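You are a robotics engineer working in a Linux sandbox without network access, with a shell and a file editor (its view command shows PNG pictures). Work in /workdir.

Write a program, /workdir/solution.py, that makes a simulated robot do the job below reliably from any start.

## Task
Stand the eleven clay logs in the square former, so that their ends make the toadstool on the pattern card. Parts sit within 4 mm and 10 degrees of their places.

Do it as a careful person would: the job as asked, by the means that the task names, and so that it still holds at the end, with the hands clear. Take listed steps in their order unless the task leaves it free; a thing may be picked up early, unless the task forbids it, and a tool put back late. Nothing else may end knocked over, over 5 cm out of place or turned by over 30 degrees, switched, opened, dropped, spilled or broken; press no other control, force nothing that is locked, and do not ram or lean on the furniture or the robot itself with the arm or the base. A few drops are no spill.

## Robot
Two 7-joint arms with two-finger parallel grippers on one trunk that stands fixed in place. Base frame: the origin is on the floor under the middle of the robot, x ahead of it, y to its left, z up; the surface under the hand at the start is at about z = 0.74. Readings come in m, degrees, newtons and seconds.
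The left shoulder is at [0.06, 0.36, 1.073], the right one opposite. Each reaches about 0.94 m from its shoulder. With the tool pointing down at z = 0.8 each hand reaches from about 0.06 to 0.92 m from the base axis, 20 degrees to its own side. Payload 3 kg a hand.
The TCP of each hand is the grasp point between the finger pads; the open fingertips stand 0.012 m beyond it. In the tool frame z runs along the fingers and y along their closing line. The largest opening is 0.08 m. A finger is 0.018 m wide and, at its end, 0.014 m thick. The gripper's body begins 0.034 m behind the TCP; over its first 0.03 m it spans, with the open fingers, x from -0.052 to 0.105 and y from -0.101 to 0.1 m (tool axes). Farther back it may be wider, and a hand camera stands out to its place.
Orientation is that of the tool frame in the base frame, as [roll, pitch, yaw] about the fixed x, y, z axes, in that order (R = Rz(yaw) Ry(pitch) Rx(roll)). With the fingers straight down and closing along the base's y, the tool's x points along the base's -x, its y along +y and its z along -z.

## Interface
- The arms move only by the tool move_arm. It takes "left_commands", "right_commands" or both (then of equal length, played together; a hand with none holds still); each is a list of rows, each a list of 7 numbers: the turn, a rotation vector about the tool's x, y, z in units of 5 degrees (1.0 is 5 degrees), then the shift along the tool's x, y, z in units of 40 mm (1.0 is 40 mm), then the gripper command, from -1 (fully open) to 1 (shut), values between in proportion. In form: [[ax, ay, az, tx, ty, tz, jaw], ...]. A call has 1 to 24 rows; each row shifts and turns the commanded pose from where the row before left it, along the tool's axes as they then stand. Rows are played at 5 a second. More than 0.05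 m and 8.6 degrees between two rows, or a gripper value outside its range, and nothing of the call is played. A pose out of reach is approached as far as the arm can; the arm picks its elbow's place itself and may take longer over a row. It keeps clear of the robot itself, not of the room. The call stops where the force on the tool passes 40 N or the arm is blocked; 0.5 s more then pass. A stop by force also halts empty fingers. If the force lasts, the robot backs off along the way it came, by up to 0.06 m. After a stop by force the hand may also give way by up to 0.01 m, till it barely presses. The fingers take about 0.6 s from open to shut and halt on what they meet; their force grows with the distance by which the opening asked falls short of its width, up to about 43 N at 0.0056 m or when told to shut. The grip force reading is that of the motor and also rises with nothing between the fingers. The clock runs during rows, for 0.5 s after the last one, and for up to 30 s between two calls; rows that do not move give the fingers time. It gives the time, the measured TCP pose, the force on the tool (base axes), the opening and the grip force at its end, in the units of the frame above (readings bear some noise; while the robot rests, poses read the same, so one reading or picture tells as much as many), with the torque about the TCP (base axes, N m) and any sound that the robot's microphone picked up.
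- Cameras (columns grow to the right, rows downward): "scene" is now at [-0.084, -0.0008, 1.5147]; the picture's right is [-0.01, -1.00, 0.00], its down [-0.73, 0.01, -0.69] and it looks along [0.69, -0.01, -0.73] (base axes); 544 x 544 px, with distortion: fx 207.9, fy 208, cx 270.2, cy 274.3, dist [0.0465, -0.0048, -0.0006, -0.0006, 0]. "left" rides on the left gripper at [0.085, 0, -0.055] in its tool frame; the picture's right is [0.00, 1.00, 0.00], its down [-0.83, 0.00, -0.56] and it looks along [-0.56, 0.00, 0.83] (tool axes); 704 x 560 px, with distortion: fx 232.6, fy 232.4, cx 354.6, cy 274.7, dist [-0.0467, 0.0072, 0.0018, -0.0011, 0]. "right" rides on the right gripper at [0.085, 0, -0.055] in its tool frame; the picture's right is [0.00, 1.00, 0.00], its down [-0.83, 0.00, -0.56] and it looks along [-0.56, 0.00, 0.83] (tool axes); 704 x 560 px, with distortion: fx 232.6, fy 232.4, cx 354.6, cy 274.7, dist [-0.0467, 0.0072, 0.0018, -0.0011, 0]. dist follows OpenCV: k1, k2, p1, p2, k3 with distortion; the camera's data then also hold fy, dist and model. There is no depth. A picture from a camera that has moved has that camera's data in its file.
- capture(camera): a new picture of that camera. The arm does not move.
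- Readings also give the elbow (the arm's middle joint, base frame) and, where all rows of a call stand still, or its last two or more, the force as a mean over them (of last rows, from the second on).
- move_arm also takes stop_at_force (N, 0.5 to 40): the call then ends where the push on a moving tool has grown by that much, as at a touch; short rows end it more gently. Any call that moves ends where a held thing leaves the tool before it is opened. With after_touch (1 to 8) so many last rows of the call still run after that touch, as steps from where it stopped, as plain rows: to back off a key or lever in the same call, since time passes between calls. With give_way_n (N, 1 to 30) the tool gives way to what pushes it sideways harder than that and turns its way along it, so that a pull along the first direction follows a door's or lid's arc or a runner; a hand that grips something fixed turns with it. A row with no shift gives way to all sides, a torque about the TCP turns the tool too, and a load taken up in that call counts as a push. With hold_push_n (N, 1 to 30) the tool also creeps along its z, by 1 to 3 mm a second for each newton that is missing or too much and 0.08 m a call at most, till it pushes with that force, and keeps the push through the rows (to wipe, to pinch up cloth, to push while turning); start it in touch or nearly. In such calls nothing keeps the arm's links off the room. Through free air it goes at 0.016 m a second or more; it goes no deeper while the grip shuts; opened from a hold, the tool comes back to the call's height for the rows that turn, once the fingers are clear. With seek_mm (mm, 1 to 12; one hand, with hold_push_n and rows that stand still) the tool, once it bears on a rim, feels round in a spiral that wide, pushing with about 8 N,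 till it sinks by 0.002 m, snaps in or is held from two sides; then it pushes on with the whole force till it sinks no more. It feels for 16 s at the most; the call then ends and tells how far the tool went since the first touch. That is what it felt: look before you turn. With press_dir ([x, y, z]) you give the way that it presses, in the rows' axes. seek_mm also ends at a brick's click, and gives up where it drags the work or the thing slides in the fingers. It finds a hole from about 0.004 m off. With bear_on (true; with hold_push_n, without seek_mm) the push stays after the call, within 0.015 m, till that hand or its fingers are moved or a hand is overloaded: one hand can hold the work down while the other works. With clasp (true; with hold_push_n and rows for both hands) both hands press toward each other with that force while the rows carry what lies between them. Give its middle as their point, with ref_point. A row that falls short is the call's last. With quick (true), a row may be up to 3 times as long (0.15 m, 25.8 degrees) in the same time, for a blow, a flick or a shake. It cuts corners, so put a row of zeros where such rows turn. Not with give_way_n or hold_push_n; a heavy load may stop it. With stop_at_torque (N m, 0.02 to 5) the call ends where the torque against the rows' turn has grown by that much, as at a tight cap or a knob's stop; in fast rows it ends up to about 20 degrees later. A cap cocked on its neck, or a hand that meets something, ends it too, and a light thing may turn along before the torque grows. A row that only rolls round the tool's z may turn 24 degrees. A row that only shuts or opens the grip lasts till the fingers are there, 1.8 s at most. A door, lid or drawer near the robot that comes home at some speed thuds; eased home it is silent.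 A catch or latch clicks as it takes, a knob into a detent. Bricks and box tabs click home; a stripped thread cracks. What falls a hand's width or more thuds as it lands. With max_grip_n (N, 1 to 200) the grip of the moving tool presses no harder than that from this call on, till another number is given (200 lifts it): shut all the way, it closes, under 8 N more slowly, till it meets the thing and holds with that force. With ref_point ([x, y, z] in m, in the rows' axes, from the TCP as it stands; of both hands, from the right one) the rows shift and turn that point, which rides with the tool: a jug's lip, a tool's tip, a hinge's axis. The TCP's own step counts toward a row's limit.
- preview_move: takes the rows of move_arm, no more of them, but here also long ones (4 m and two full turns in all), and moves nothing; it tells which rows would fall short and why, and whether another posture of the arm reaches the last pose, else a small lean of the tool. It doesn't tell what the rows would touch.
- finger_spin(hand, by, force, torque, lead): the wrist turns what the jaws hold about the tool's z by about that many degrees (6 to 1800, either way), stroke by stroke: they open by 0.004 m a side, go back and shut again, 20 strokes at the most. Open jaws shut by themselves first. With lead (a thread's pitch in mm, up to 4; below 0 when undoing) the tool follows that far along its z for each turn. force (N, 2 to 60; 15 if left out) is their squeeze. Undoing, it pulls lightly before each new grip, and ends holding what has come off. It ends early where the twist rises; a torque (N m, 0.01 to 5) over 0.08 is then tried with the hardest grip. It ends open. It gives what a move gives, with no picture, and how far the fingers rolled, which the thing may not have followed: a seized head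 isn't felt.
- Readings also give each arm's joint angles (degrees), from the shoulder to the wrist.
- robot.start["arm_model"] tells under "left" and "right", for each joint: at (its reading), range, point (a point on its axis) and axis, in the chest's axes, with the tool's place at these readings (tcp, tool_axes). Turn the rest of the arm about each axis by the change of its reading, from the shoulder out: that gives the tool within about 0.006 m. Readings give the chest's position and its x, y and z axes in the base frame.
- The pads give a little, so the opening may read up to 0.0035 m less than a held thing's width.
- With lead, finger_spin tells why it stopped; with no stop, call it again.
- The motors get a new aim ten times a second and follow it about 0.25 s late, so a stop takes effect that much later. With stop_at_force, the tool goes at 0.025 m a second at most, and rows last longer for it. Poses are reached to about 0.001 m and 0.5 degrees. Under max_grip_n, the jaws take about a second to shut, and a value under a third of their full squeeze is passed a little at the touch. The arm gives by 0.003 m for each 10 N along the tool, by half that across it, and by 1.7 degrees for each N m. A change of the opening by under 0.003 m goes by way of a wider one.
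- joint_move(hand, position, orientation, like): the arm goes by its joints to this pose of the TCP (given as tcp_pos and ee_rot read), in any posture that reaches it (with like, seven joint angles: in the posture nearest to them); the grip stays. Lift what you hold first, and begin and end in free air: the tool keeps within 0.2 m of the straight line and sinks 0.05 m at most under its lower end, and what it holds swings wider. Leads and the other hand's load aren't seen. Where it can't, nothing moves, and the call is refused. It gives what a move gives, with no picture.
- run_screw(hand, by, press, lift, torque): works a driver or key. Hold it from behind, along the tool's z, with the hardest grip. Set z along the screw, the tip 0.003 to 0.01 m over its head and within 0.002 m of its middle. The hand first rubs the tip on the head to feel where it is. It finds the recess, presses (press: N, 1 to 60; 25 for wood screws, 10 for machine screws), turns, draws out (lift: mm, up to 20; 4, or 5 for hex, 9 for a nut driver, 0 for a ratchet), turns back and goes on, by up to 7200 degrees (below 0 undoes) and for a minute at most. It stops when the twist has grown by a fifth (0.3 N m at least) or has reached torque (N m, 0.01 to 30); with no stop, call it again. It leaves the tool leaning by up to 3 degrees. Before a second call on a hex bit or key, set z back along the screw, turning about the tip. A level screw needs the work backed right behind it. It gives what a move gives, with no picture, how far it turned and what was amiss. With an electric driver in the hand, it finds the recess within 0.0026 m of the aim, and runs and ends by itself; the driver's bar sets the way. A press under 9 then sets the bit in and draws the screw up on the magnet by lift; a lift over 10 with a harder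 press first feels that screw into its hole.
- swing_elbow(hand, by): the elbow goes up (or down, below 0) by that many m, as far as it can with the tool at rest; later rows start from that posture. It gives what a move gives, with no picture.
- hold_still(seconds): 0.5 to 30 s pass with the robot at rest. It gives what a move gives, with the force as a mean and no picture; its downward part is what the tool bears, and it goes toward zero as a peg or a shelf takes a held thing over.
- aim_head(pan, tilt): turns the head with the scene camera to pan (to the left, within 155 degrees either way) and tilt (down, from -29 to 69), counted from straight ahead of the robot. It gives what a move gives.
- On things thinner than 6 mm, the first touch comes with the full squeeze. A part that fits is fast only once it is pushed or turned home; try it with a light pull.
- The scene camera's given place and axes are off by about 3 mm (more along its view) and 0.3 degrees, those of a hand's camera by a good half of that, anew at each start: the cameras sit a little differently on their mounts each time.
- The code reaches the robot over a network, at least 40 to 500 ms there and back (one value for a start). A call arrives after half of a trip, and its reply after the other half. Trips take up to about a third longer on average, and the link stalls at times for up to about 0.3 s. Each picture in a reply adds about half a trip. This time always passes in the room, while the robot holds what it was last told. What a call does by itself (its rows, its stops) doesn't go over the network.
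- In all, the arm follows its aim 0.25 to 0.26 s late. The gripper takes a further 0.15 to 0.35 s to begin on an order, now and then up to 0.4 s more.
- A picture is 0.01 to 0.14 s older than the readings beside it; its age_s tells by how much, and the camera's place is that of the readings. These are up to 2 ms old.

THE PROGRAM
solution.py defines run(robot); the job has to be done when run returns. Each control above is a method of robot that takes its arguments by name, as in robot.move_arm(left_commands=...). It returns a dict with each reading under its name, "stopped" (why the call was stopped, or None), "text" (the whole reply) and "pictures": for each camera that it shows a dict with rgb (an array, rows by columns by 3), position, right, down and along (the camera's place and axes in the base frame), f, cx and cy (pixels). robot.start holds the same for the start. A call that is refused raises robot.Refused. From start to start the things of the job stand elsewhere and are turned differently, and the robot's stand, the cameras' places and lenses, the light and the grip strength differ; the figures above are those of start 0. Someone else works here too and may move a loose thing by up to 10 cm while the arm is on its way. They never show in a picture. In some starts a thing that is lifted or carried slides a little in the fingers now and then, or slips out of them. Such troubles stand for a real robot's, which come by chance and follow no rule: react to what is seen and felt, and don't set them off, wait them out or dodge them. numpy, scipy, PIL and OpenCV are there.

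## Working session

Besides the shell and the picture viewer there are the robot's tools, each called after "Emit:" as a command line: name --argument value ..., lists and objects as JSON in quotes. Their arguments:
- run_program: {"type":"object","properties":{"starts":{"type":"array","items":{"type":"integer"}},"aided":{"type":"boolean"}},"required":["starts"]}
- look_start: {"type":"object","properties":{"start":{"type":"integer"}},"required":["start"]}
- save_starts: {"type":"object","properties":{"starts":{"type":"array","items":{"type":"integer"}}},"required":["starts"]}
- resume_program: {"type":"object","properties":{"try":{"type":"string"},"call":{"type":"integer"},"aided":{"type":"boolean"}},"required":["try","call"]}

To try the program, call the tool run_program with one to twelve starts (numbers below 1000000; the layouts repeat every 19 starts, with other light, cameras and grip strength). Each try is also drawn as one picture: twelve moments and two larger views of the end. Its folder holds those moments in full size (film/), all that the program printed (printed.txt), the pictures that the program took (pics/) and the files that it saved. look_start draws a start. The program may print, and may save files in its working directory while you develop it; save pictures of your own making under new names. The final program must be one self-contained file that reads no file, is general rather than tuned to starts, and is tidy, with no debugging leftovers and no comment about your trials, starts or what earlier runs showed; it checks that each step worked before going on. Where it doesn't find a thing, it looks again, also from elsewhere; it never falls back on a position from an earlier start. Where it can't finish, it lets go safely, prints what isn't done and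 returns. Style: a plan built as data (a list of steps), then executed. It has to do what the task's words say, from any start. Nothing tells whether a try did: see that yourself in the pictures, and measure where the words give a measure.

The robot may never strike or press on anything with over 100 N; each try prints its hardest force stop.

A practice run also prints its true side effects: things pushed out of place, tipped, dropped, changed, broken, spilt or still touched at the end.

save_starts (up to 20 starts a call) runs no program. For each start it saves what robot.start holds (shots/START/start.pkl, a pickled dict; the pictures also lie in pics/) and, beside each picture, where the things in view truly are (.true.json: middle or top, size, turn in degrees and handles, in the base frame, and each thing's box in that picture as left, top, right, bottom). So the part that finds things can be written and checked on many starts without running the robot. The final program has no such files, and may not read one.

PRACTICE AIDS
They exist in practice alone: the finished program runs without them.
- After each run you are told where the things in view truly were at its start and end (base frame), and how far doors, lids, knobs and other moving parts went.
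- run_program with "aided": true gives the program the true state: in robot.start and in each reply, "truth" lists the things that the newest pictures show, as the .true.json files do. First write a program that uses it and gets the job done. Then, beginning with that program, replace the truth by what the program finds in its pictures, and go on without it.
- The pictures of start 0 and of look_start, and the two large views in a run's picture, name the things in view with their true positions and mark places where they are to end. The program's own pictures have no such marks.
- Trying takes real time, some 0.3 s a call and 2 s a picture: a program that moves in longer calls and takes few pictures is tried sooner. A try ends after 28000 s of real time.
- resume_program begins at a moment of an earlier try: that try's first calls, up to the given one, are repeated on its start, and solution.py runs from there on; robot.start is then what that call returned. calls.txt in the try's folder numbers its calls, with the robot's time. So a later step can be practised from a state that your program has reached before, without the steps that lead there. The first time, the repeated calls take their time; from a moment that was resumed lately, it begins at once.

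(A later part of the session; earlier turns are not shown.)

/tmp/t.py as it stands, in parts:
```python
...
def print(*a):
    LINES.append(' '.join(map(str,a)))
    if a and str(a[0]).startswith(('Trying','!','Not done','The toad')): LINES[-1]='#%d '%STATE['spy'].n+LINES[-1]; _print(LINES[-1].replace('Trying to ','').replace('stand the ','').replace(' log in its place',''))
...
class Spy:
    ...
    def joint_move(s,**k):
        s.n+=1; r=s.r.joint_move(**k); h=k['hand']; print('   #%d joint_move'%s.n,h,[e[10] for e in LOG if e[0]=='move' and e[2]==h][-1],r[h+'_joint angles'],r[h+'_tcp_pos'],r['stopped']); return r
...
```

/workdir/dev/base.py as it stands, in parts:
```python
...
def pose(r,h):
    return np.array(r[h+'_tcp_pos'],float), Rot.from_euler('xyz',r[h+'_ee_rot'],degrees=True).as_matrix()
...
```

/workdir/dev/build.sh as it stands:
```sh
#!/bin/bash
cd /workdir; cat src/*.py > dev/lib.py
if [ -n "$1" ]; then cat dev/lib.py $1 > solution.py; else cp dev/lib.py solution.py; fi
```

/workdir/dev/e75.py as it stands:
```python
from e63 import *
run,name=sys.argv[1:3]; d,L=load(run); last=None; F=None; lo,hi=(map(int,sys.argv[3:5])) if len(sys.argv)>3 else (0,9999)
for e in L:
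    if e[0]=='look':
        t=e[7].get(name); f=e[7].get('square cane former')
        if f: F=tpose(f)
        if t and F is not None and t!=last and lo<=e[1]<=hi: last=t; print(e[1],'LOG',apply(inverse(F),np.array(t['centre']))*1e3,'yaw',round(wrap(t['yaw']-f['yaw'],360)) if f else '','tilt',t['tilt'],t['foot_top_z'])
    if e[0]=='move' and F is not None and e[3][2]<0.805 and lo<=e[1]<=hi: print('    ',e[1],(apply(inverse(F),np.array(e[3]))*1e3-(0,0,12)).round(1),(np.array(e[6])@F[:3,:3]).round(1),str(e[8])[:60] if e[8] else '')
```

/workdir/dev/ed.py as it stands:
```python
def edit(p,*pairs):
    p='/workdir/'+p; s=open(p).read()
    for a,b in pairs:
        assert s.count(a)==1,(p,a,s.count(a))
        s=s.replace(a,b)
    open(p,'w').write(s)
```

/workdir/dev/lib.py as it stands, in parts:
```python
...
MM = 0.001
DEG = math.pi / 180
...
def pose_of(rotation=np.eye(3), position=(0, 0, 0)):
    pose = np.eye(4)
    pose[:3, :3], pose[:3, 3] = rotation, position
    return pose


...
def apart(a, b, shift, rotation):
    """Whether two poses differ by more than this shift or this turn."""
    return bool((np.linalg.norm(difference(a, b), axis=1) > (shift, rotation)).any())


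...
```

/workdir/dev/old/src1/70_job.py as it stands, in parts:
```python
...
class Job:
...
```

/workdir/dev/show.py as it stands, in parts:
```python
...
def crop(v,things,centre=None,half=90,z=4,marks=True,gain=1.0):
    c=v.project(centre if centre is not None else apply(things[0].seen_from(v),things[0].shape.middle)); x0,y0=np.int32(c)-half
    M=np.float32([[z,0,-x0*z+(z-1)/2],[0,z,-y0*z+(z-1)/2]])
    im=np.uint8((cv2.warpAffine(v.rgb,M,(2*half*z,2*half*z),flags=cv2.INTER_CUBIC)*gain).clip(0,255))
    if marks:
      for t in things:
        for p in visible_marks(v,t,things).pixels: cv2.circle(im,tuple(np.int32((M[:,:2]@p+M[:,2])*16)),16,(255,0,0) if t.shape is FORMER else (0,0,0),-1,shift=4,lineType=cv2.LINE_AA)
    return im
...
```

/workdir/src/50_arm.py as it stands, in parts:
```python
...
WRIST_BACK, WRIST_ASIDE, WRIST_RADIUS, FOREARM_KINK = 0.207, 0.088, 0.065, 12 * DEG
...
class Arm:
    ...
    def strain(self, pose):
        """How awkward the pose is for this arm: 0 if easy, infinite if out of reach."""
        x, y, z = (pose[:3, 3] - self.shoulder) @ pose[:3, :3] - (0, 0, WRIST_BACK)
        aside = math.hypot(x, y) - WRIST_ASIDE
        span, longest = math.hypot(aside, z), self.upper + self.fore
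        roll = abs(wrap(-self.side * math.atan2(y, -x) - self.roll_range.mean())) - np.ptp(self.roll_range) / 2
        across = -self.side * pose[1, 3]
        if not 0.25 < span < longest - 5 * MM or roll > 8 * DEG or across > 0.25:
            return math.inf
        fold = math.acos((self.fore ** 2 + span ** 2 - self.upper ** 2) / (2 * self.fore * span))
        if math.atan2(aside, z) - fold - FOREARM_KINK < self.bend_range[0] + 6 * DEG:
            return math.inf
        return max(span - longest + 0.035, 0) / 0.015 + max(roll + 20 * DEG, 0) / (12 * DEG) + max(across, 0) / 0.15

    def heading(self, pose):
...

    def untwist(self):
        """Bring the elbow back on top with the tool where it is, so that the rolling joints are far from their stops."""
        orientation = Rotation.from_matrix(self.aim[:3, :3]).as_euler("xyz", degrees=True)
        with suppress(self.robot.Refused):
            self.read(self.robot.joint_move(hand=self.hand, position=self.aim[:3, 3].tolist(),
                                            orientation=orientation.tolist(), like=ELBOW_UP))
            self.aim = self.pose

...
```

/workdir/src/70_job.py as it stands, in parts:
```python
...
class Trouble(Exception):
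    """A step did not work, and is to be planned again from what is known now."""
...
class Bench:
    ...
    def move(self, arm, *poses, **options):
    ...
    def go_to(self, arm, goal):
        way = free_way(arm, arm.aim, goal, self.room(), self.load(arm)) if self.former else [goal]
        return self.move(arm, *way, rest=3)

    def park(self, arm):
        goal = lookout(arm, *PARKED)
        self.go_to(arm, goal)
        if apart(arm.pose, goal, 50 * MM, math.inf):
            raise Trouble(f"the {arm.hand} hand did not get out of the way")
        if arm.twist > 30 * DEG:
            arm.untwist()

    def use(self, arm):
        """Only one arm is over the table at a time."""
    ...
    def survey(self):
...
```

```bash
cd /workdir; export OMP_NUM_THREADS=1; python - <<'E'
import sys; sys.path.insert(0,'dev'); from ed import edit
edit('src/50_arm.py',
('''        if math.atan2(aside, z) - fold - FOREARM_KINK < self.bend_range[0] + 6 * DEG:
            return math.inf
        return max(span - longest + 0.035, 0) / 0.015 + max(roll + 20 * DEG, 0) / (12 * DEG) + max(across, 0) / 0.15
''','''        bend = math.atan2(aside, z) - fold - FOREARM_KINK
        if bend < self.bend_range[0] + 6 * DEG:
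            return math.inf
        return (max(span - longest + 0.035, 0) / 0.015 + max(roll + 20 * DEG, 0) / (12 * DEG) + max(across, 0) / 0.15
                + max(-bend, 0) / (4 * DEG))
'''),
('''    def untwist(self):
        """Bring the elbow back on top with the tool where it is, so that the rolling joints are far from their stops."""
        orientation = Rotation.from_matrix(self.aim[:3, :3]).as_euler("xyz", degrees=True)
        with suppress(self.robot.Refused):
            self.read(self.robot.joint_move(hand=self.hand, position=self.aim[:3, 3].tolist(),
''','''    def untwist(self, pose):
        """Go to the pose with the elbow back on top, so that the rolling joints are far from their stops."""
        orientation = Rotation.from_matrix(pose[:3, :3]).as_euler("xyz", degrees=True)
        with suppress(self.robot.Refused):
            self.read(self.robot.joint_move(hand=self.hand, position=pose[:3, 3].tolist(),
'''))
edit('src/70_job.py',
('''        if apart(arm.pose, goal, 50 * MM, math.inf):
            raise Trouble(f"the {arm.hand} hand did not get out of the way")
        if arm.twist > 30 * DEG:
            arm.untwist()
''','''        if arm.twist > 30 * DEG and not arm.stopped:
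            arm.untwist(goal)
        if apart(arm.pose, goal, 50 * MM, math.inf):
            raise Trouble(f"the {arm.hand} hand did not get out of the way")
'''))
E
cat > dev/t_wedge.py <<'E'

def run(robot):
    job=Job(robot); job.survey(); arm=job.arms[1]; job.use(arm)
    P=lambda p,r: pose_of(Rotation.from_euler('xyz',r,degrees=True).as_matrix(),p)
    _read=arm.read
    def read(r):
        _read(r); print(r['time'],r['right_tcp_pos'],r['right_ee_rot'],r['right_joint angles'],r['stopped'])
    arm.read=read
    job.go_to(arm,P([0.5417,-0.222,0.8425],[-179.8,-0.1,0.1]))
    g=P([0.5279,-0.2072,0.8119],[179.7,32.0,150.1]); print('strain',arm.strain(g))
    job.go_to(arm,g)
    arm.move(P([0.5278,-0.2109,0.8458],[179.5,19.4,137.6]))
    arm.move(P([0.56,-0.2109,0.8458],[180,-30,110]))
    job.park(arm)
E
dev/build.sh dev/t_wedge.py; python dev/e75.py 2>&1 | tail -1; sed -n '/#1[45][0-9]/,$p' runs/053_start129/log.txt | cut -c1-220 | head -50
```

```text
ValueError: not enough values to unpack (expected 2, got 0)
   #145 measure brown 4 0.95 err (0.2 -0.1 -0.3|0.6 0.0 0.6) at (-0.4 -0.4 -0.3|0.6 0.0 0.9)
   #145 measure large red 4 0.94 err (1.0 0.4 -0.2|0.7 -0.8 -0.3) at (-0.1 0.8 -0.2|0.7 -0.8 0.0)
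   #145 measure cream 4 0.00 err centre [ 9.4 21.6 -0.4] tilt 56 vs 1 at (-0.5 -0.3 -0.4|-0.6 0.0 1.5)
   #145 forget cream review
   #145 measure small red 4 0.97 err (0.1 1.0 -0.4|0.5 -0.7 -0.0) at (0.5 -0.5 -0.4|0.5 -0.7 0.3)
   #145 measure medium red 4 1.00 err (0.6 0.4 -0.4|0.2 0.0 0.1) at (0.1 -0.3 -0.4|0.2 0.0 0.4)
   #145 measure small blue 4 0.26 err centre [10.4 10.8 -2.9] tilt 52 vs 0 at (-1.6 -2.5 -1.9|0.2 -0.0 -1.9)
#145 identify blue [0.75  0.053] 4 True 3s small blue 0.78 centre [-0.3 -0.2 -0.4] tilt 52 vs 52
      former 0.65 (-0.2 0.6 0.0|0.0 -0.0 -0.3)
   #154 measure brown 4 0.99 err (0.0 0.1 -0.1|0.8 0.1 0.6) at (-0.5 -0.1 -0.1|0.8 0.1 0.9)
   #154 measure large red 4 1.00 err (0.7 0.2 -0.2|0.3 -0.4 0.2) at (-0.3 0.7 -0.2|0.3 -0.4 0.5)
   #154 measure small red 4 0.99 err (-0.1 0.9 -0.2|0.5 -0.6 0.1) at (0.3 -0.4 -0.2|0.5 -0.6 0.4)
   #154 measure medium red 4 1.03 err (0.5 0.4 -0.2|0.1 0.1 0.2) at (0.1 -0.2 -0.2|0.1 0.1 0.5)
   #154 measure small blue 4 0.70 err centre [-0.3 -0.2 -0.1] tilt 52 vs 52 at (-2.0 -8.6 9.7|9.6 51.5 15.8)
   #154 measure cream 4 0.00 err centre [ 8.1 22.2 -0.2] tilt 56 vs 2 at (-0.7 -0.8 -0.2|1.6 0.3 3.0)
#154 identify cream [0.749 0.052] 4 True 5s cream 0.71 centre [-0.5  0.6  0.1] tilt 56 vs 57
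#154 ! blockers small blue ['brown', 'cream', 'medium red', 'small red', 'large red']
#154 ! blockers cream ['brown', 'large red', 'medium red', 'small blue', 'small red']
   #154 forget small blue free_strays
#154 Trying to have no log astray in the former or hemmed in: no grip reaches the small blue log.
      former 0.62 (-0.2 0.5 0.0|0.0 -0.0 -0.3)
   #163 measure brown 4 0.85 err (-0.1 0.3 0.1|0.9 0.0 0.4) at (-0.7 0.1 0.1|0.9 0.0 0.8)
   #163 measure large red 4 0.97 err (0.5 0.3 -0.0|0.4 -0.2 0.2) at (-0.6 0.8 -0.0|0.4 -0.2 0.5)
   #163 measure small red 4 0.98 err (-0.3 0.9 -0.1|0.2 -0.5 0.3) at (0.1 -0.4 -0.1|0.2 -0.5 0.6)
   #163 measure medium red 4 1.02 err (0.6 0.4 -0.2|0.2 -0.0 0.2) at (0.0 -0.1 -0.2|0.2 -0.0 0.6)
   #163 measure cream 4 0.59 err centre [-0.4  0.8  0.5] tilt 56 vs 57 at (11.5 -14.5 8.8|-32.9 47.1 28.1)
#163 identify blue [0.749 0.053] 4 True 3s small blue 0.70 centre [-0.2 -0.1  0.1] tilt 52 vs 51
#163 ! blockers small blue ['brown', 'cream', 'medium red', 'small red', 'large red']
#163 ! blockers cream ['brown', 'large red', 'medium red', 'small blue', 'small red']
   #163 forget small blue free_strays
#163 Trying to have no log astray in the former or hemmed in: no grip reaches the small blue log.
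      former 0.59 (-0.3 0.5 0.0|0.0 -0.0 -0.5)
   #172 measure brown 4 0.89 err (-0.3 0.1 -0.0|0.9 -0.0 0.4) at (-0.8 -0.0 -0.0|0.9 -0.0 0.9)
   #172 measure large red 4 0.98 err (0.4 0.3 -0.2|0.5 -0.1 -0.0) at (-0.7 0.8 -0.2|0.5 -0.1 0.5)
   #172 measure small red 4 0.99 err (-0.3 0.8 -0.2|0.3 -0.3 -0.3) at (0.0 -0.5 -0.2|0.3 -0.3 0.2)
   #172 measure medium red 4 1.01 err (0.6 0.4 -0.3|0.3 -0.2 0.4) at (0.1 0.0 -0.3|0.3 -0.2 0.9)
   #172 measure cream 4 0.58 err centre [-0.5  0.9  0.3] tilt 56 vs 56 at (11.7 -14.4 8.4|-32.4 46.6 28.7)
#172 identify blue [0.749 0.053] 4 True 3s small blue 0.72 centre [-0.2 -0.  -0.2] tilt 52 vs 52
#172 ! blockers small blue ['brown', 'cream', 'medium red', 'small red', 'large red']
#172 ! blockers cream ['brown', 'large red', 'medium red', 'small blue', 'small red']
   #172 forget small blue free_strays
#172 Trying to have no log astray in the former or hemmed in: no grip reaches the small blue log.
      former 0.61 (-0.1 0.5 0.0|0.0 -0.0 -0.4)
   #181 measure brown 4 0.88 err (0.1 0.2 -0.4|0.8 0.1 0.5) at (-0.5 -0.1 -0.4|0.8 0.1 0.9)
   #181 measure large red 4 1.00 err (0.7 0.3 -0.3|0.3 -0.3 0.2) at (-0.4 0.7 -0.3|0.3 -0.3 0.6)
   #181 measure small red 4 1.01 err (0.0 1.1 -0.4|0.5 -0.7 -0.1) at (0.3 -0.3 -0.4|0.5 -0.7 0.3)
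   #181 measure medium red 4 1.03 err (0.7 0.7 -0.3|0.5 -0.2 0.4) at (0.2 0.1 -0.3|0.5 -0.2 0.8)
   #181 measure cream 4 0.64 err centre [-0.5  0.4 -0.1] tilt 56 vs 57 at (11.9 -14.5 8.2|-32.2 47.8 29.7)
#181 identify blue [0.749 0.053] 4 True 3s small blue 0.74 centre [-0.2 -0.3 -0.3] tilt 52 vs 52
#181 ! blockers small blue ['brown', 'cream', 'medium red', 'small red', 'large red']
```

Emit:
run_program --starts '[130]' --aided true

```text
start 130: the program ran to its end; ended at 75 s after 28 calls; force stops 0; side effects: none; picture: runs/054_start130/film.png
truly, at the start (base frame, m): square cane former middle [0.736, -0.116, 0.756], turned -113.0 degrees; dark green clay log middle [0.846, -0.056, 0.76], turned 75.0 degrees; light green clay log middle [0.675, 0.098, 0.76], turned 133.0 degrees; small blue clay log middle [0.696, 0.032, 0.76], turned -85.0 degrees; cream clay log middle [0.738, 0.154, 0.76], turned -150.0 degrees; large blue clay log middle [0.62, -0.265, 0.76], turned -174.0 degrees; brown clay log middle [0.801, 0.029, 0.76], turned 135.0 degrees; small red clay log middle [0.532, -0.159, 0.76], turned 126.0 degrees; large red clay log middle [0.522, 0.054, 0.76], turned -8.0 degrees; medium red clay log middle [0.738, -0.292, 0.76], turned 15.0 degrees; yellow clay log middle [0.609, -0.041, 0.76], turned -21.0 degrees; curved blue clay log middle [0.739, -0.373, 0.76], turned 52.0 degrees; baking pin middle [0.672, -0.485, 0.818], turned -90.0 degrees; tiny purple toadstool middle [0.519, 0.262, 0.758], turned -90.0 degrees; stone well middle [0.587, 0.26, 0.75], turned -90.0 degrees; baking pin middle [0.722, -0.485, 0.818], turned -90.0 degrees
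truly, at the end (base frame, m): square cane former middle [0.736, -0.116, 0.756], turned -113.0 degrees; dark green clay log middle [0.846, -0.056, 0.76], turned 75.0 degrees; light green clay log middle [0.675, 0.098, 0.76], turned 133.0 degrees; small blue clay log middle [0.696, 0.032, 0.76], turned -85.0 degrees; cream clay log middle [0.738, 0.154, 0.76], turned -150.0 degrees; large blue clay log middle [0.62, -0.265, 0.76], turned -174.0 degrees; brown clay log middle [0.801, 0.029, 0.76], turned 135.0 degrees; small red clay log middle [0.532, -0.159, 0.76], turned 126.0 degrees; large red clay log middle [0.522, 0.054, 0.76], turned -8.0 degrees; medium red clay log middle [0.738, -0.292, 0.76], turned 15.0 degrees; yellow clay log middle [0.609, -0.041, 0.76], turned -21.0 degrees; curved blue clay log middle [0.739, -0.373, 0.76], turned 52.0 degrees; baking pin middle [0.672, -0.485, 0.818], turned -90.0 degrees; garden base middle [0.632, 0.512, 0.753], turned -90.0 degrees; baking pin middle [0.722, -0.485, 0.818], turned -90.0 degrees; tiny orange toadstool middle [0.482, 0.397, 0.758], turned -90.0 degrees
52.1 [0.5413, -0.2215, 0.8483] [-179.6, 0.0, 0.4] [-16.0, 17.5, 30.0, 136.9, -17.4, 28.9, -152.2] None
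53.6 [0.5418, -0.2215, 0.8431] [-179.7, 0.0, 0.1] [-15.4, 18.4, 29.4, 136.7, -18.3, 28.3, -151.2] None
strain 1.414013668994359
59.2 [0.5312, -0.211, 0.8472] [179.7, 23.8, -155.7] [-3.6, 17.4, 29.1, 147.4, 47.6, -10.0, -50.5] None
62.3 [0.5282, -0.2063, 0.8113] [179.8, 31.9, 150.4] [44.1, 34.5, -5.0, 126.9, 102.7, -27.5, -37.4] None
64.1 [0.528, -0.2116, 0.8453] [179.5, 19.4, 137.7] [39.8, 33.5, -13.2, 109.3, 159.4, -32.9, -91.7] None
65.0 [0.5283, -0.2126, 0.8445] [179.1, 18.3, 137.0] [40.0, 33.7, -14.7, 108.8, 163.3, -32.6, -95.3] None
66.8 [0.5283, -0.2127, 0.8445] [179.1, 18.3, 137.0] [39.9, 33.6, -14.7, 108.8, 163.3, -32.6, -95.4] None
68.3 [0.5378, -0.2977, 0.8857] [178.8, 14.4, 147.7] [16.0, 24.3, -2.2, 113.4, 163.9, -32.5, -121.0] None
70.1 [0.5376, -0.2974, 0.8859] [178.8, 14.3, 147.6] [16.0, 24.3, -2.3, 113.4, 163.9, -32.5, -120.9] None
74.8 [0.5702, -0.5507, 1.0196] [-179.8, -0.2, 179.9] [-10.4, 2.7, -10.1, 123.2, 0.2, 54.2, -20.6] None
```

```bash
cd /workdir; export OMP_NUM_THREADS=1; python - <<'E'
import sys; sys.path.insert(0,'dev'); from ed import edit
edit('src/50_arm.py',("max(-bend, 0) / (4 * DEG))","max(5 * DEG - bend, 0) / (3 * DEG))"))
E
ls runs/053_start129/pics | grep png | tail -12; cat dev/e63.py; cat dev/e74.py | head -40; cat dev/t_drop.py; cat src/20_geom.py
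```

```text
200_left.png
202_left.png
204_left.png
206_left.png
210_left.png
212_left.png
214_left.png
216_left.png
220_left.png
222_left.png
224_left.png
226_left.png
import sys,time; sys.path.insert(0,'/workdir/dev')
from replay import *
import types
def state(run,n):
    d,L=load(run)
    job=Job(types.SimpleNamespace(start=pickle.load(open('/workdir/shots/%d/start.pkl'%(int(run.split('start')[1])%19),'rb'))))
    room=[e for e in L if e[0]=='room'][-1]; job.card=Thing(CARD,room[1]); job.furniture=room[2]
    v=mk(d,[e for e in L if e[0]=='look' and e[1]<=int(n)][-1]); job.former=v.former; job.logs=v.logs
    return job,v
def why(R,arm,pose,opening):
    middles,halves=hand_boxes(opening); pts=apply(inverse(pose),R.points)
    g=(np.abs(pts[:,None]-middles)-halves).max(2)-R.berths[:,None]
    i,j=np.unravel_index(g.argmin(),g.shape); w=arm.wrist(pose)
    downs=-pose[2,:3]; dep=middles@downs+halves@np.abs(downs)
    return 'box %d gap %.1f at %s | wrist %.1f | table box %d %.1f'%(j,g.min()*1e3,R.points[i].round(3),(min(np.linalg.norm(R.points-w,axis=1).min(),w[2]-TABLE)-WRIST_RADIUS)*1e3,dep.argmax(),(pose[2,3]-dep.max()-TABLE+0.003)*1e3)
if __name__=='__main__':
    job,v=state('033_start91',49); name='brown'; d,L=load('033_start91')
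    job.lost={name:Thing(SHAPES[name],flat_pose(0.5,0,TABLE,0))}
    print(job.identify('brown',np.array([0.89,0.032]),[mk(d,e) for e in [e for e in L if e[0]=='look' and e[11]=='look_at'][-4:]]))
    log=job.logs[name]; print(log.pose); R=job.room(without=name)
    out=[]
    for c,h in touches(log,job.arms):
        T=log.pose@h.tool; st=max(h.arm.strain(raised(T,b)) for b in (0,0.07))
        if st<99: out.append((R.clearance(h.arm,T,0.005)*1e3,h.arm.hand,round(st,1),round(yaw_of(T)/DEG),round(math.asin(-T[2,0])/DEG),why(R,h.arm,T,0.005)))
    for o in sorted(out,reverse=True)[:12]: print(o)
    pickle.dump(log.pose,open('/tmp/b91.pkl','wb'))
from e71 import *
def located(run,n,name):
    d,L=load(run); es=[e for e in L if e[0]=='look' and e[1]<=n and e[11]=='look_at'][-4:]
    job,views,others,hull=setup(run,n,name,es[-1][8][:2,3],es)
    job.logs[name]=fit_anyhow(SHAPES[name],np.eye(4),hull,job.floor_under(hull.middle),views,others); return job,views
if __name__=='__main__':
  ims=[]
  for run,n in (('043_start92',68),('043_start92',82),('043_start92',173),('043_start94',136),('043_start94',150),('043_start95',37),('043_start95',50)):
    job,views=located(run,n,'brown'); log=job.logs['brown']; P=inverse(job.former.pose)@log.pose
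    print(run,n,'mid',middle_of(log.moved(P))*1e3,'axis',P[:3,2],'up',P[2,:3]); C=apply(P,log.shape.corners)*1e3; print('   ',C.min(0),C.max(0))
    R=job.room('brown')
    for c,way in tippings(log,job.former): print('    ',c,[(round(max(map(a.strain,way)),1),round(R.clearance(a,way[0],0.005)*1e3,1)) for a in job.arms])
    v=views[0]; m=visible_marks(v,log,[log]).pixels; c=np.int32(v.project(job.former.pose[:3,3]+UP*0.02)); z=3
    im=np.pad(full(v,[log],z),((400,400),(400,400),(0,0))); ims.append(im[c[1]*z+150:c[1]*z+650,c[0]*z+150:c[0]*z+650])
  ims+=[ims[0]*0]; Image.fromarray(np.vstack([np.hstack(ims[:4]),np.hstack(ims[4:])])).resize((1600,800)).save('/workdir/v/a.png')
  for run,a,b in (('043_start92',69,88),('043_start94',122,128),('043_start94',151,156),('043_start95',38,41)):
    for e in load(run)[1]:
        if e[0]=='move' and a<=e[1]<=b and e[3][2]<0.83: print(run,e[1],e[3],e[4],e[5],e[6],e[8])

# ------------- deliberate drops (development only)
import random
DROPS={}
_travel=Job.travel
def _drop_travel(job,arm,goal):
    if job.held and sys._getframe(1).f_code.co_name in ('set_in','g') and job.held.shape.name in DROPS:
        name=job.held.shape.name; share,tilt=DROPS.pop(name)
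        a=raised(arm.aim,CARRY-arm.aim[2,3]); b=raised(goal,CARRY-goal[2,3])
        p=shifted(a,(b-a)[:3,3]*share); q=nudged(p,np.r_[0,0,0,level(random.uniform(0,7))*tilt*DEG])
        if share<0:
            q=tool_pose((min(job.former.pose[0,3]+0.105,job.card.pose[0,3]-0.07),job.former.pose[1,3]+random.uniform(-.03,.03),0.835),-17*DEG*arm.side,28*DEG)
            job.go_to(arm,q); a=q
        arm.move(a,q); arm.set_opening(arm.opening+0.02); arm.asked_opening=0; arm.move(arm.aim,rest=4); arm.set_opening(0)
        print('! dropped',name,share,tilt)
    return _travel(job,arm,goal)
Job.travel=_drop_travel
_run2=run
def run(robot):
    seed=int(abs(robot.start['right_tcp_pos'][0])*1e4); random.seed(seed)
    for n in random.sample(ORDER[SKIP:PLACE_ONLY],min(N_DROPS,PLACE_ONLY-SKIP)) if isinstance(N_DROPS,int) else N_DROPS: DROPS[n]=(random.choice(SHARES),random.choice([8,15,20]))
    del ORDER[PLACE_ONLY:]
    _run2(robot)


# ---------------------------------------------------------------- geometry

def cheapest(options, extra=lambda option: 0, limit=math.inf):
    """Of (cost, option) pairs the cheapest under the limit, with an extra cost that is only reckoned where it matters."""
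    best = (math.inf, None)
    for cost, option in sorted(options, key=lambda pair: pair[0]):
        if cost >= min(best[0], limit):
            break
        best = min(best, (cost + extra(option), option), key=lambda pair: pair[0])
    return best


def pose_of(rotation=np.eye(3), position=(0, 0, 0)):
    pose = np.eye(4)
    pose[:3, :3], pose[:3, 3] = rotation, position
    return pose


def turn(vector):
    return cv2.Rodrigues(np.array(vector, float))[0]


def flat_pose(x, y, z, yaw):
    return pose_of(turn(UP * yaw), (x, y, z))


def shifted(pose, step):
    return pose_of(pose[:3, :3], pose[:3, 3] + step)


def raised(pose, by):
    return shifted(pose, UP * by)


def nudged(pose, step):
    """The pose after a shift and a turn about its own origin, both in the outer axes."""
    return pose_of(turn(step[3:]) @ pose[:3, :3], pose[:3, 3] + step[:3])


def inverse(pose):
    return pose_of(pose[:3, :3].T, -pose[:3, :3].T @ pose[:3, 3])


def apply(pose, points):
    return points @ pose[:3, :3].T + pose[:3, 3]


def yaw_of(pose):
    return math.atan2(pose[1, 0], pose[0, 0])


def lean_of(pose):
    return math.acos(np.clip(pose[2, 2], -1, 1))


def wrap(angle, period=2 * math.pi):
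    return (angle + period / 2) % period - period / 2


def unit(vectors):
    return vectors / np.maximum(np.linalg.norm(vectors, axis=-1, keepdims=True), 1e-12)


def difference(a, b):
    """The shift and the rotation vector that take pose a to pose b, in the outer axes."""
    return b[:3, 3] - a[:3, 3], cv2.Rodrigues(b[:3, :3] @ a[:3, :3].T)[0].ravel()


def apart(a, b, shift, rotation):
    """Whether two poses differ by more than this shift or this turn."""
    return bool((np.linalg.norm(difference(a, b), axis=1) > (shift, rotation)).any())


def angles(stop, step, start=0):
    """A range of angles that is given in degrees."""
    return np.radians(np.arange(start, stop, step))


def level(angle):
    return np.array([math.cos(angle), math.sin(angle), 0.0])


def outward_normals(polygon):
    sides = unit(np.roll(polygon, -1, 0) - polygon)
    return np.c_[sides[:, 1], -sides[:, 0]]


def facings(polygon):
    """The directions in which the longer sides of a polygon's hull face."""
    hull = polygon[ConvexHull(polygon).vertices]
    x, y = outward_normals(hull)[np.linalg.norm(np.roll(hull, -1, 0) - hull, axis=1) > 4 * MM].T
    return np.arctan2(y, x) % (2 * math.pi)


def log_outline(cell):
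    """A log is a little smaller than its cell, and its sharpest corners are blunt."""
    after = outward_normals(cell)
    before = np.roll(after, 1, 0)
    corners = cell - LOG_INSET * (after + before) / (1 + (after * before).sum(1))[:, None]
    outline = []
    for i, corner in enumerate(corners):
        back, on = unit(corners[i - 1] - corner), unit(corners[(i + 1) % len(corners)] - corner)
        gape = np.linalg.norm(back - on)
        outline += [corner + back * LOG_TIP / gape, corner + on * LOG_TIP / gape] if gape < 0.5 else [corner]
    return np.array(outline)


def convex_pieces(polygon):
    if cv2.isContourConvex(np.float32(polygon / MM)):
        return [polygon]
    return [polygon[[0, i, i + 1]] for i in range(1, len(polygon) - 1)]


def band(polygon, nearest, farthest, spacing):
    """Grid points at a distance inside the polygon's edge (below 0: outside it)."""
    low, high = polygon.min(0) + min(nearest, 0), polygon.max(0) - min(nearest, 0)
    grid = itertools.product(*(np.arange(a, b, spacing) for a, b in zip(low, high)))
    contour = np.float32(polygon / MM)
    return np.array([point for point in grid
                     if nearest <= cv2.pointPolygonTest(contour, np.divide(point, MM), True) * MM <= farthest])


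def stacked(points, *heights):
    return np.array([(x, y, z) for z in heights for x, y in points])


def prism(polygon, low, high):
    return stacked(polygon, low, high)


def box(xs, ys, zs):
    return np.array(list(itertools.product(xs, ys, zs)), float)


def square(half):
    return half * np.array([(-1, -1), (1, -1), (1, 1), (-1, 1)], float)


class Solid:
    """Convex pieces, with points along the edges that a camera can make out."""

    def __init__(self, pieces, edges=(), spacing=1.2 * MM, crease_weight=0.2, bright_above=math.inf):
        self.pieces, self.crease_weight = pieces, crease_weight
        self.corners = np.vstack(pieces)
        self.middle = (self.corners.min(0) + self.corners.max(0)) / 2
        self.radius = np.linalg.norm(self.corners - self.middle, axis=1).max()
        self.planes = [np.unique(ConvexHull(piece).equations.round(7), axis=0) for piece in pieces]
        rows = [np.r_[a + (b - a) * share, unit(b - a), one, other]
                for a, b, one, other in edges
                for count in [int(np.linalg.norm(b - a) / spacing)]
                for share in (np.arange(1, count) / max(count, 1))]
        rows = np.array(rows).reshape(-1, 12)
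        self.points, self.tangents, self.face, self.other_face = (rows[:, i:i + 3] for i in (0, 3, 6, 9))
        self.skin = self.points[::2]
        self.bright = self.points[:, 2] > bright_above

    def gaps(self, pose, points):
        """About how far each point lies outside this solid."""
        points = apply(inverse(pose), points)
        return np.min([(points @ planes[:, :3].T + planes[:, 3]).max(1) for planes in self.planes], axis=0)

    def hides(self, pose, eye, points, margin):
        """Which of the points lie behind this solid, grown by the margin, as seen from the eye."""
        back = inverse(pose)
        eye, points = apply(back, eye), apply(back, points)
        hidden = np.zeros(len(points), bool)
        for planes in self.planes:
            start = planes[:, :3] @ eye + planes[:, 3] - margin
            rate = (points - eye) @ planes[:, :3].T
            share = -start / np.where(np.abs(rate) < 1e-12, 1e-12, rate)
            enters = np.where(rate <= -1e-12, share, 0).max(1)
            hidden |= enters < np.where(rate > -1e-12, share, 1).min(1).clip(max=1)
        return hidden


def ring_edges(polygon, z, cap, sides=None):
    normals = np.c_[outward_normals(polygon), np.zeros(len(polygon))] if sides is None else sides
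    ring = prism(polygon, z, z)[:len(polygon)]
    return [(ring[i], ring[(i + 1) % len(ring)], cap, normals[i]) for i in range(len(ring))]


def prism_edges(polygon, low, high):
    normals = np.c_[outward_normals(polygon), np.zeros(len(polygon))]
    upright = [(np.r_[corner, low], np.r_[corner, high], normals[i - 1], normals[i]) for i, corner in enumerate(polygon)]
    return ring_edges(polygon, high, UP) + ring_edges(polygon, low, -UP) + upright


def spot_edges(middle, radius):
    ends = [[middle + level(angle) * radius + level(angle + math.pi / 2) * side * 1.3 * MM for side in (-1, 1)]
            for angle in angles(360, 24)]
    return [(a, b, UP, np.zeros(3)) for a, b in ends]


class LogShape(Solid):
    """A log's frame has the axes of the card, and its origin at the centre of the foot."""

    def __init__(self, name):
        self.name, self.colour = name, CELLS[name][0]
        outline = log_outline(np.array(CELLS[name][1]) * MM)
        moments = cv2.moments(np.float32(outline / MM))
        self.home = np.array([moments["m10"], moments["m01"]]) / moments["m00"] * MM
        self.outline = outline - self.home
        self.core = stacked(band(self.outline, 1.2 * MM, 4 * MM, 3 * MM), 4 * MM, 20 * MM, 36 * MM)
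        self.top = stacked(band(self.outline, 1.2 * MM, 4 * MM, 1.5 * MM), LOG_HEIGHT)
        edges = prism_edges(self.outline, 0, LOG_HEIGHT)
        for x, y, radius in np.reshape(SPOTS.get(name, []), (-1, 3)) * MM:
            edges += spot_edges(np.r_[(x, y) - self.home, LOG_HEIGHT], radius)
        super().__init__([prism(piece, 0, LOG_HEIGHT) for piece in convex_pieces(self.outline)], edges)
        self.skin = np.vstack([self.skin, stacked(band(self.outline, 2 * MM, 1, 6 * MM), 0, LOG_HEIGHT)])

    def lowest(self, pose):
        return apply(pose, self.corners)[:, 2].min()

    @cached_property
    def flip(self):
        """The half turn that swaps the log's ends and leaves it looking almost the same, if there is one."""
        flips = (pose_of(turn(level(angle) * math.pi), UP * LOG_HEIGHT) for angle in angles(180, 1))
        return cheapest([(self.gaps(flip, self.corners).max(), flip) for flip in flips], limit=1.2 * MM)[1]

    def other_way_up(self, pose):
        return raised(pose @ self.flip, self.lowest(pose) - self.lowest(pose @ self.flip))

    def set_down(self, rotation):
        """The pose in which the log, so turned, touches the floor with its middle over the origin."""
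        x, y, _ = rotation @ UP * LOG_HEIGHT / 2
        return pose_of(rotation, (-x, -y, -(self.corners @ rotation[2]).min()))

    @cached_property
    def rests(self):
        """Ways to put the log down, upright first: each as its pose, the one it comes to rest in, and how far it falls."""
        rolls = np.unique(np.r_[angles(360, 6), facings(self.outline)].round(4))
        poses = [self.set_down(turn((0, math.pi / 2, 0)) @ turn(-UP * roll)) for roll in rolls]
        heights = np.array([pose[2, 3] for pose in poses])
        lower = np.arange(len(rolls)) + np.argmin([np.roll(heights, by) for by in (1, 0, -1)], axis=0) - 1
        ends = np.arange(len(rolls))
        for _ in rolls:
            ends = lower[ends] % len(rolls)
        return ([(np.eye(4), 0, 0.0), (self.set_down(turn((math.pi, 0, 0))), 1, 0.0)]
                + list(zip(poses, ends + 2, heights - heights[ends])))


def former_shape():
    """The former's frame has its origin under its middle."""
    wall = box((-OUTER, OUTER), (INNER, OUTER), (LEDGE, RIM - BEVEL))
    wall = np.vstack([wall, box((-OUTER, OUTER), (INNER + BEVEL, OUTER), (RIM,))])
    walls = [wall @ turn(UP * k * math.pi / 2).T for k in range(4)]
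    inward = -np.c_[outward_normals(square(1)), np.zeros(4)]
    edges = (prism_edges(square(FLANGE), 0, LEDGE)[:8] + ring_edges(square(OUTER), RIM, UP)
             + prism_edges(square(OUTER), LEDGE, RIM)[8:] + ring_edges(square(INNER + BEVEL), RIM, UP, inward))
    former = Solid(walls + [prism(square(FLANGE), 0, LEDGE)], edges, 2 * MM, 1.0, RIM - 0.1 * MM)
    lining = np.linspace(square(INNER), np.roll(square(INNER), 1, 0), 18, endpoint=False).reshape(-1, 2)
    former.skin = np.vstack([former.skin, stacked(lining, (FLOOR + RIM) / 2)])
    return former


def on_card(across, up):
    """Points on the card's face. The card's frame is at the middle of its foot, with x pointing away behind it."""
    return np.stack([up * math.sin(CARD_LEAN), across, up * math.cos(CARD_LEAN)], -1)


def on_print(points):
    return on_card(PRINT_MIDDLE[0] - PRINT_SCALE * points[:, 0], PRINT_MIDDLE[1] + PRINT_SCALE * points[:, 1])


def card_shape():
    face = on_card(np.array([-1, 1, 1, -1]) * CARD_WIDTH / 2, np.array([0, 0, 1, 1]) * CARD_LENGTH)
    front = turn((0, CARD_LEAN, 0)) @ (-1, 0, 0)
    rings = [face] + [on_print(np.array(corners) * MM) for _, corners in CELLS.values()]
    edges = [(a, b, front, front) for ring in rings for a, b in zip(ring, np.roll(ring, -1, 0))]
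    return Solid([np.vstack([face, face - front * 3 * MM])], edges, 8 * MM, 1.0)


def hand_shape(opening):
    """The fingers and the palm in the tool frame, as far as the hand's own camera sees them."""
    pieces = [box((-30 * MM, 24 * MM), (-150 * MM, 150 * MM), (-90 * MM, -34 * MM))]
    for side in (-1, 1):
        def across(*offsets):
            return [side * (opening / 2 + offset * MM) for offset in offsets]
        pieces.append(box((-8.7 * MM, 8.7 * MM), across(0, 14), (-6 * MM, 11.5 * MM)))
        pieces.append(np.vstack([box((-9 * MM, 9 * MM), across(9, 16), (-4 * MM,)),
                                 box((-11 * MM, 11 * MM), across(15, 30), (-24 * MM, -34 * MM))]))
    return Solid(pieces)


SHAPES = {name: LogShape(name) for name in CELLS}
FORMER, CARD = former_shape(), card_shape()
BLOCK = Solid([prism(square(1) * BLOCK_HALF, 0, BLOCK_HEIGHT)],
              prism_edges(square(1) * BLOCK_HALF, 0, BLOCK_HEIGHT), 4 * MM)
```

```bash
cd /workdir; export OMP_NUM_THREADS=1; python - <<'E'
from PIL import Image
import glob, numpy as np
rows=[]
for run in ('053_start129','051_start126'):
    fs=sorted(glob.glob(f'runs/{run}/pics/*.png'))[-4:]
    rows.append(np.hstack([np.array(Image.open(f).crop((235,155,475,395)).resize((400,400),Image.LANCZOS))[...,:3] for f in fs]))
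Image.fromarray(np.vstack(rows)).save('v/a.png')
E
grep -n -E "dropped|Trying|identify|! " runs/053_start129/log.txt | cut -c1-170 | head -12;  grep -n -E "dropped|Trying|identify|! " runs/051_start126/log.txt | cut -c1-170 | head -20
```

```text
46:#93 Trying to stand the medium red log in its place: the medium red log is not as it was.
51:#101 identify red [ 0.813 -0.097] 4 False 0s
57:#110 identify red [ 0.726 -0.048] 4 True 1s medium red 0.91 (-0.2 -0.0 0.0|0.0 0.0 0.1)
71:#136 ! dropped small blue 0.95 15
72:#137 Trying to stand the small blue log in its place: the small blue log slipped out of the fingers.
81:#145 identify blue [0.75  0.053] 4 True 3s small blue 0.78 centre [-0.3 -0.2 -0.4] tilt 52 vs 52
89:#154 identify cream [0.749 0.052] 4 True 5s cream 0.71 centre [-0.5  0.6  0.1] tilt 56 vs 57
90:#154 ! blockers small blue ['brown', 'cream', 'medium red', 'small red', 'large red']
91:#154 ! blockers cream ['brown', 'large red', 'medium red', 'small blue', 'small red']
93:#154 Trying to have no log astray in the former or hemmed in: no grip reaches the small blue log.
100:#163 identify blue [0.749 0.053] 4 True 3s small blue 0.70 centre [-0.2 -0.1  0.1] tilt 52 vs 51
101:#163 ! blockers small blue ['brown', 'cream', 'medium red', 'small red', 'large red']
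37:#77 Trying to stand the small red log in its place: the small red log has moved in the fingers.
54:#111 ! dropped medium red 0.9 8
55:#112 Trying to stand the medium red log in its place: the medium red log slipped out of the fingers.
62:#121 identify red [ 0.626 -0.081] 4 False 12s
68:#130 identify red [ 0.602 -0.212] 4 True 1s medium red 0.83 centre [ 0.1 -0.3  0.3] tilt 90 vs 90
73:#134 Trying to stand the medium red log in its place: the medium red log is not as it was.
79:#143 identify red [ 0.602 -0.226] 4 False 0s
82:#152 identify red [ 0.514 -0.24 ] 4 True 1s medium red 0.82 centre [ 0.5 -0.1  0.3] tilt 90 vs 90
92:#173 identify red [ 0.51  -0.276] 4 True 2s medium red 0.84 centre [0.5 0.1 0.1] tilt 90 vs 90
102:#194 identify red [ 0.51  -0.276] 4 True 1s medium red 0.87 centre [-0.2  0.4 -0.3] tilt 90 vs 90
113:#215 identify red [ 0.535 -0.246] 4 True 1s medium red 0.86 (0.6 0.1 0.0|0.0 0.0 -0.4)
127:#242 ! dropped small blue 0.9 20
128:#243 Trying to stand the small blue log in its place: the small blue log slipped out of the fingers.
137:#252 identify blue [ 0.626 -0.081] 4 True 4s small blue 0.76 centre [0.4 0.2 0.2] tilt 51 vs 51
145:#261 identify cream [ 0.626 -0.081] 4 True 10s cream 0.60 centre [ 0.3 -0.6  0.3] tilt 53 vs 128
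146:#261 ! draw small blue [ 0.601 -0.059  0.758] [ 0.591 -0.048  0.758]
155:#274 identify blue [ 0.626 -0.081] 4 True 3s small blue 0.77 centre [ 0.3 -0.1  0. ] tilt 51 vs 52
161:#281 Trying to have no log astray in the former or hemmed in: the small blue log is not as wide in the fingers as it should be.
169:#290 identify blue [ 0.626 -0.081] 4 True 3s small blue 0.74 centre [0.1 0.1 0.3] tilt 64 vs 63
176:#299 identify cream [ 0.626 -0.081] 4 True 3s cream 0.72 centre [0.3 0.2 0.4] tilt 47 vs 46
```

View /workdir/v/a.png

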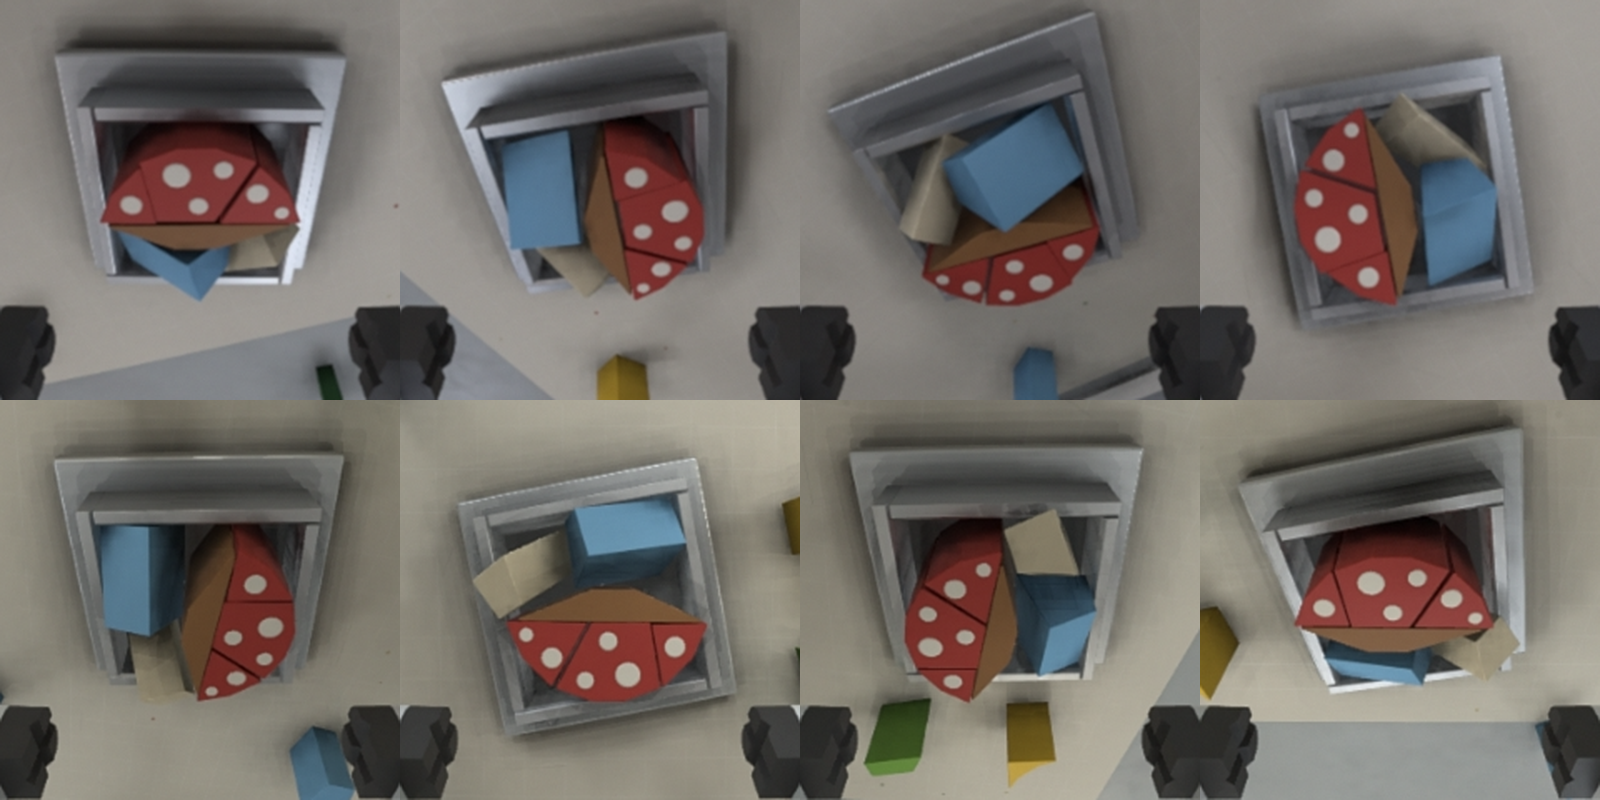

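```bash
cd /workdir; export OMP_NUM_THREADS=1; grep -n -E "dropped|Trying|identify|! |pick " runs/053_start132/log.txt | cut -c1-190 | sed -n 1,50p; python - <<'E'
from PIL import Image
import glob, numpy as np
fs=[f for f in sorted(glob.glob(f'runs/053_start132/pics/*.png')) if int(f.split('/')[-1][:3])<=300][-8:]
print(fs)
ims=[np.array(Image.open(f).resize((440,350),Image.LANCZOS))[...,:3] for f in fs]
Image.fromarray(np.vstack([np.hstack(ims[:4]),np.hstack(ims[4:])])).save('v/a.png')
E
```

```text
3:#20 pick brown left firm cost 0.0 pitch -0 roll 0 w 11.0 closing [-0. -1.  0.] put lean 0 put pitch 0
9:#32 pick brown right firm cost 0.0 pitch -0 roll -0 w 11.0 closing [0. 1. 0.] put lean 0 put pitch 0
20:#50 pick large red right firm cost 0.0 pitch 0 roll -0 w 36.7 closing [-1.  0.  0.] put lean 0 put pitch 0
32:#69 pick cream left firm cost 1.8 pitch 14 roll -0 w 19.7 closing [-0.95  0.32  0.  ] put lean 0 put pitch 14
38:#84 pick cream right firm cost 0.0 pitch -0 roll -0 w 19.7 closing [-0.95  0.32  0.  ] put lean 0 put pitch 0
49:#103 pick small red right firm cost 0.0 pitch -0 roll 0 w 22.5 closing [0. 1. 0.] put lean 0 put pitch 0
52:#111 ! dropped small red 1.0 20
53:#112 Trying to stand the small red log in its place: the small red log slipped out of the fingers.
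59:#120 identify red [ 0.762 -0.265] 4 False 10s
62:#129 identify red [ 0.742 -0.052] 4 True 1s small red 0.81 centre [-0.   0.2 -0.4] tilt 90 vs 90
64:#130 pick small red right rough cost 0.7 pitch 5 roll -0 w 40.0 closing [0. 0. 1.] put lean 90 put pitch -10
74:#149 identify red [ 0.71 -0.14] 4 True 1s small red 0.86 centre [-0.1  0.4 -0.8] tilt 90 vs 90
76:#150 pick small red right rough cost 1.0 pitch 35 roll -0 w 40.0 closing [0. 0. 1.] put lean 90 put pitch -32
84:#169 identify red [ 0.56 -0.2 ] 4 True 1s small red 0.79 centre [-0.3  0.   0.2] tilt 90 vs 90
86:#170 pick small red right rough cost 10.6 pitch -32 roll 0 w 16.4 closing [-1.  0.  0.] put lean 0 put pitch 58
93:#190 identify red [ 0.56 -0.2 ] 4 True 1s small red 0.86 (-0.1 0.6 0.0|0.0 0.0 0.3)
94:#190 pick small red right firm cost 0.0 pitch 0 roll 0 w 22.5 closing [-0. -1.  0.] put lean 0 put pitch 0
98:#196 Trying to stand the small red log in its place: the small red log slipped out of the fingers.
103:#205 identify red [ 0.726 -0.222] 4 False 0s
108:#214 identify red [ 0.666 -0.24 ] 4 True 1s small red 0.74 centre [ 0.4 -0.   0.2] tilt 90 vs 90
110:#215 pick small red right rough cost 10.6 pitch -32 roll 0 w 16.4 closing [-1.  0.  0.] put lean 0 put pitch 58
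121:#237 identify red [ 0.635 -0.29 ] 4 True 1s small red 0.86 (-0.3 -0.2 0.0|0.0 0.0 -0.5)
122:#237 pick small red right firm cost 0.0 pitch 0 roll 0 w 22.5 closing [0. 1. 0.] put lean 0 put pitch 0
132:#255 pick medium red right firm cost 0.0 pitch -0 roll -0 w 22.7 closing [0. 1. 0.] put lean 0 put pitch 0
135:#264 ! dropped medium red 1.0 8
136:#266 Trying to stand the medium red log in its place: the medium red log slipped out of the fingers.
143:#274 identify red [ 0.762 -0.265] 4 False 10s
149:#285 identify red [ 0.798 -0.348] 4 True 2s medium red 0.82 centre [-0.1  0.3 -0.5] tilt 107 vs 107
150:#285 Trying to stand the medium red log in its place: the medium red log is hemmed in.
151:#285 ! draw medium red [ 0.791 -0.317  0.76 ] [ 0.774 -0.355  0.76 ]
162:#301 identify red [ 0.777 -0.374] 4 True 16s medium red 0.78 centre [-0.4 -0.2  0.1] tilt 90 vs 90
165:#310 identify brown [ 0.762 -0.265] 4 False 11s
168:#319 identify brown [ 0.75  -0.292] 4 True 11s brown 0.49 centre [ 0.5  0.2 -0.1] tilt 26 vs 26
173:#328 identify red [ 0.762 -0.265] 4 True 12s large red 0.78 (0.1 0.2 0.0|0.0 0.0 0.1)
178:#337 identify cream [ 0.762 -0.265] 4 True 3s cream 0.74 centre [-0.   0.3  0.4] tilt 26 vs 26
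184:#346 identify red [ 0.762 -0.265] 4 True 3s small red 0.67 centre [ 0.2 -0.1  0.1] tilt 40 vs 39
186:#347 pick cream right rough cost 0.0 pitch -30 roll 0 w 21.2 closing [-1.    0.03 -0.01] put lean 26 put pitch -30
199:#366 identify cream [ 0.635 -0.26 ] 4 True 1s cream 0.72 centre [ 0.   0.4 -0.5] tilt 90 vs 90
202:#375 identify brown [ 0.762 -0.265] 4 True 1s brown 0.76 (0.5 0.3 0.0|0.0 0.0 -0.4)
207:#384 identify red [ 0.762 -0.265] 4 True 1s small red 0.85 (-0.4 0.4 0.0|0.0 0.0 -0.2)
208:#384 ! blockers large red ['small red', 'brown']
210:#385 pick small red right rough cost 4.9 pitch 0 roll 0 w 27.4 closing [-0.5  -0.87  0.  ] put lean 0 put pitch 0
218:#398 pick large red right firm cost 0.0 pitch 0 roll 0 w 36.7 closing [1. 0. 0.] put lean 0 put pitch 0
225:#410 ! blockers medium red []
227:#410 Trying to have no log astray in the former or hemmed in: no grip reaches the medium red log.
230:#421 identify red [ 0.794 -0.344] 4 True 1s medium red 0.79 centre [-0.5 -0.2  0.1] tilt 90 vs 90
231:#421 ! blockers medium red []
233:#421 Trying to have no log astray in the former or hemmed in: no grip reaches the medium red log.
236:#433 identify red [ 0.794 -0.344] 4 True 1s medium red 0.82 centre [-0.3 -0.3  0.1] tilt 90 vs 90
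237:#433 ! blockers medium red []
['runs/053_start132/pics/273_right.png', 'runs/053_start132/pics/275_right.png', 'runs/053_start132/pics/277_right.png', 'runs/053_start132/pics/279_right.png', 'runs/053_start132/pics/285_right.png', 'runs/053_start132/pics/287_right.png', 'runs/053_start132/pics/296_right.png', 'runs/053_start132/pics/298_right.png']
```

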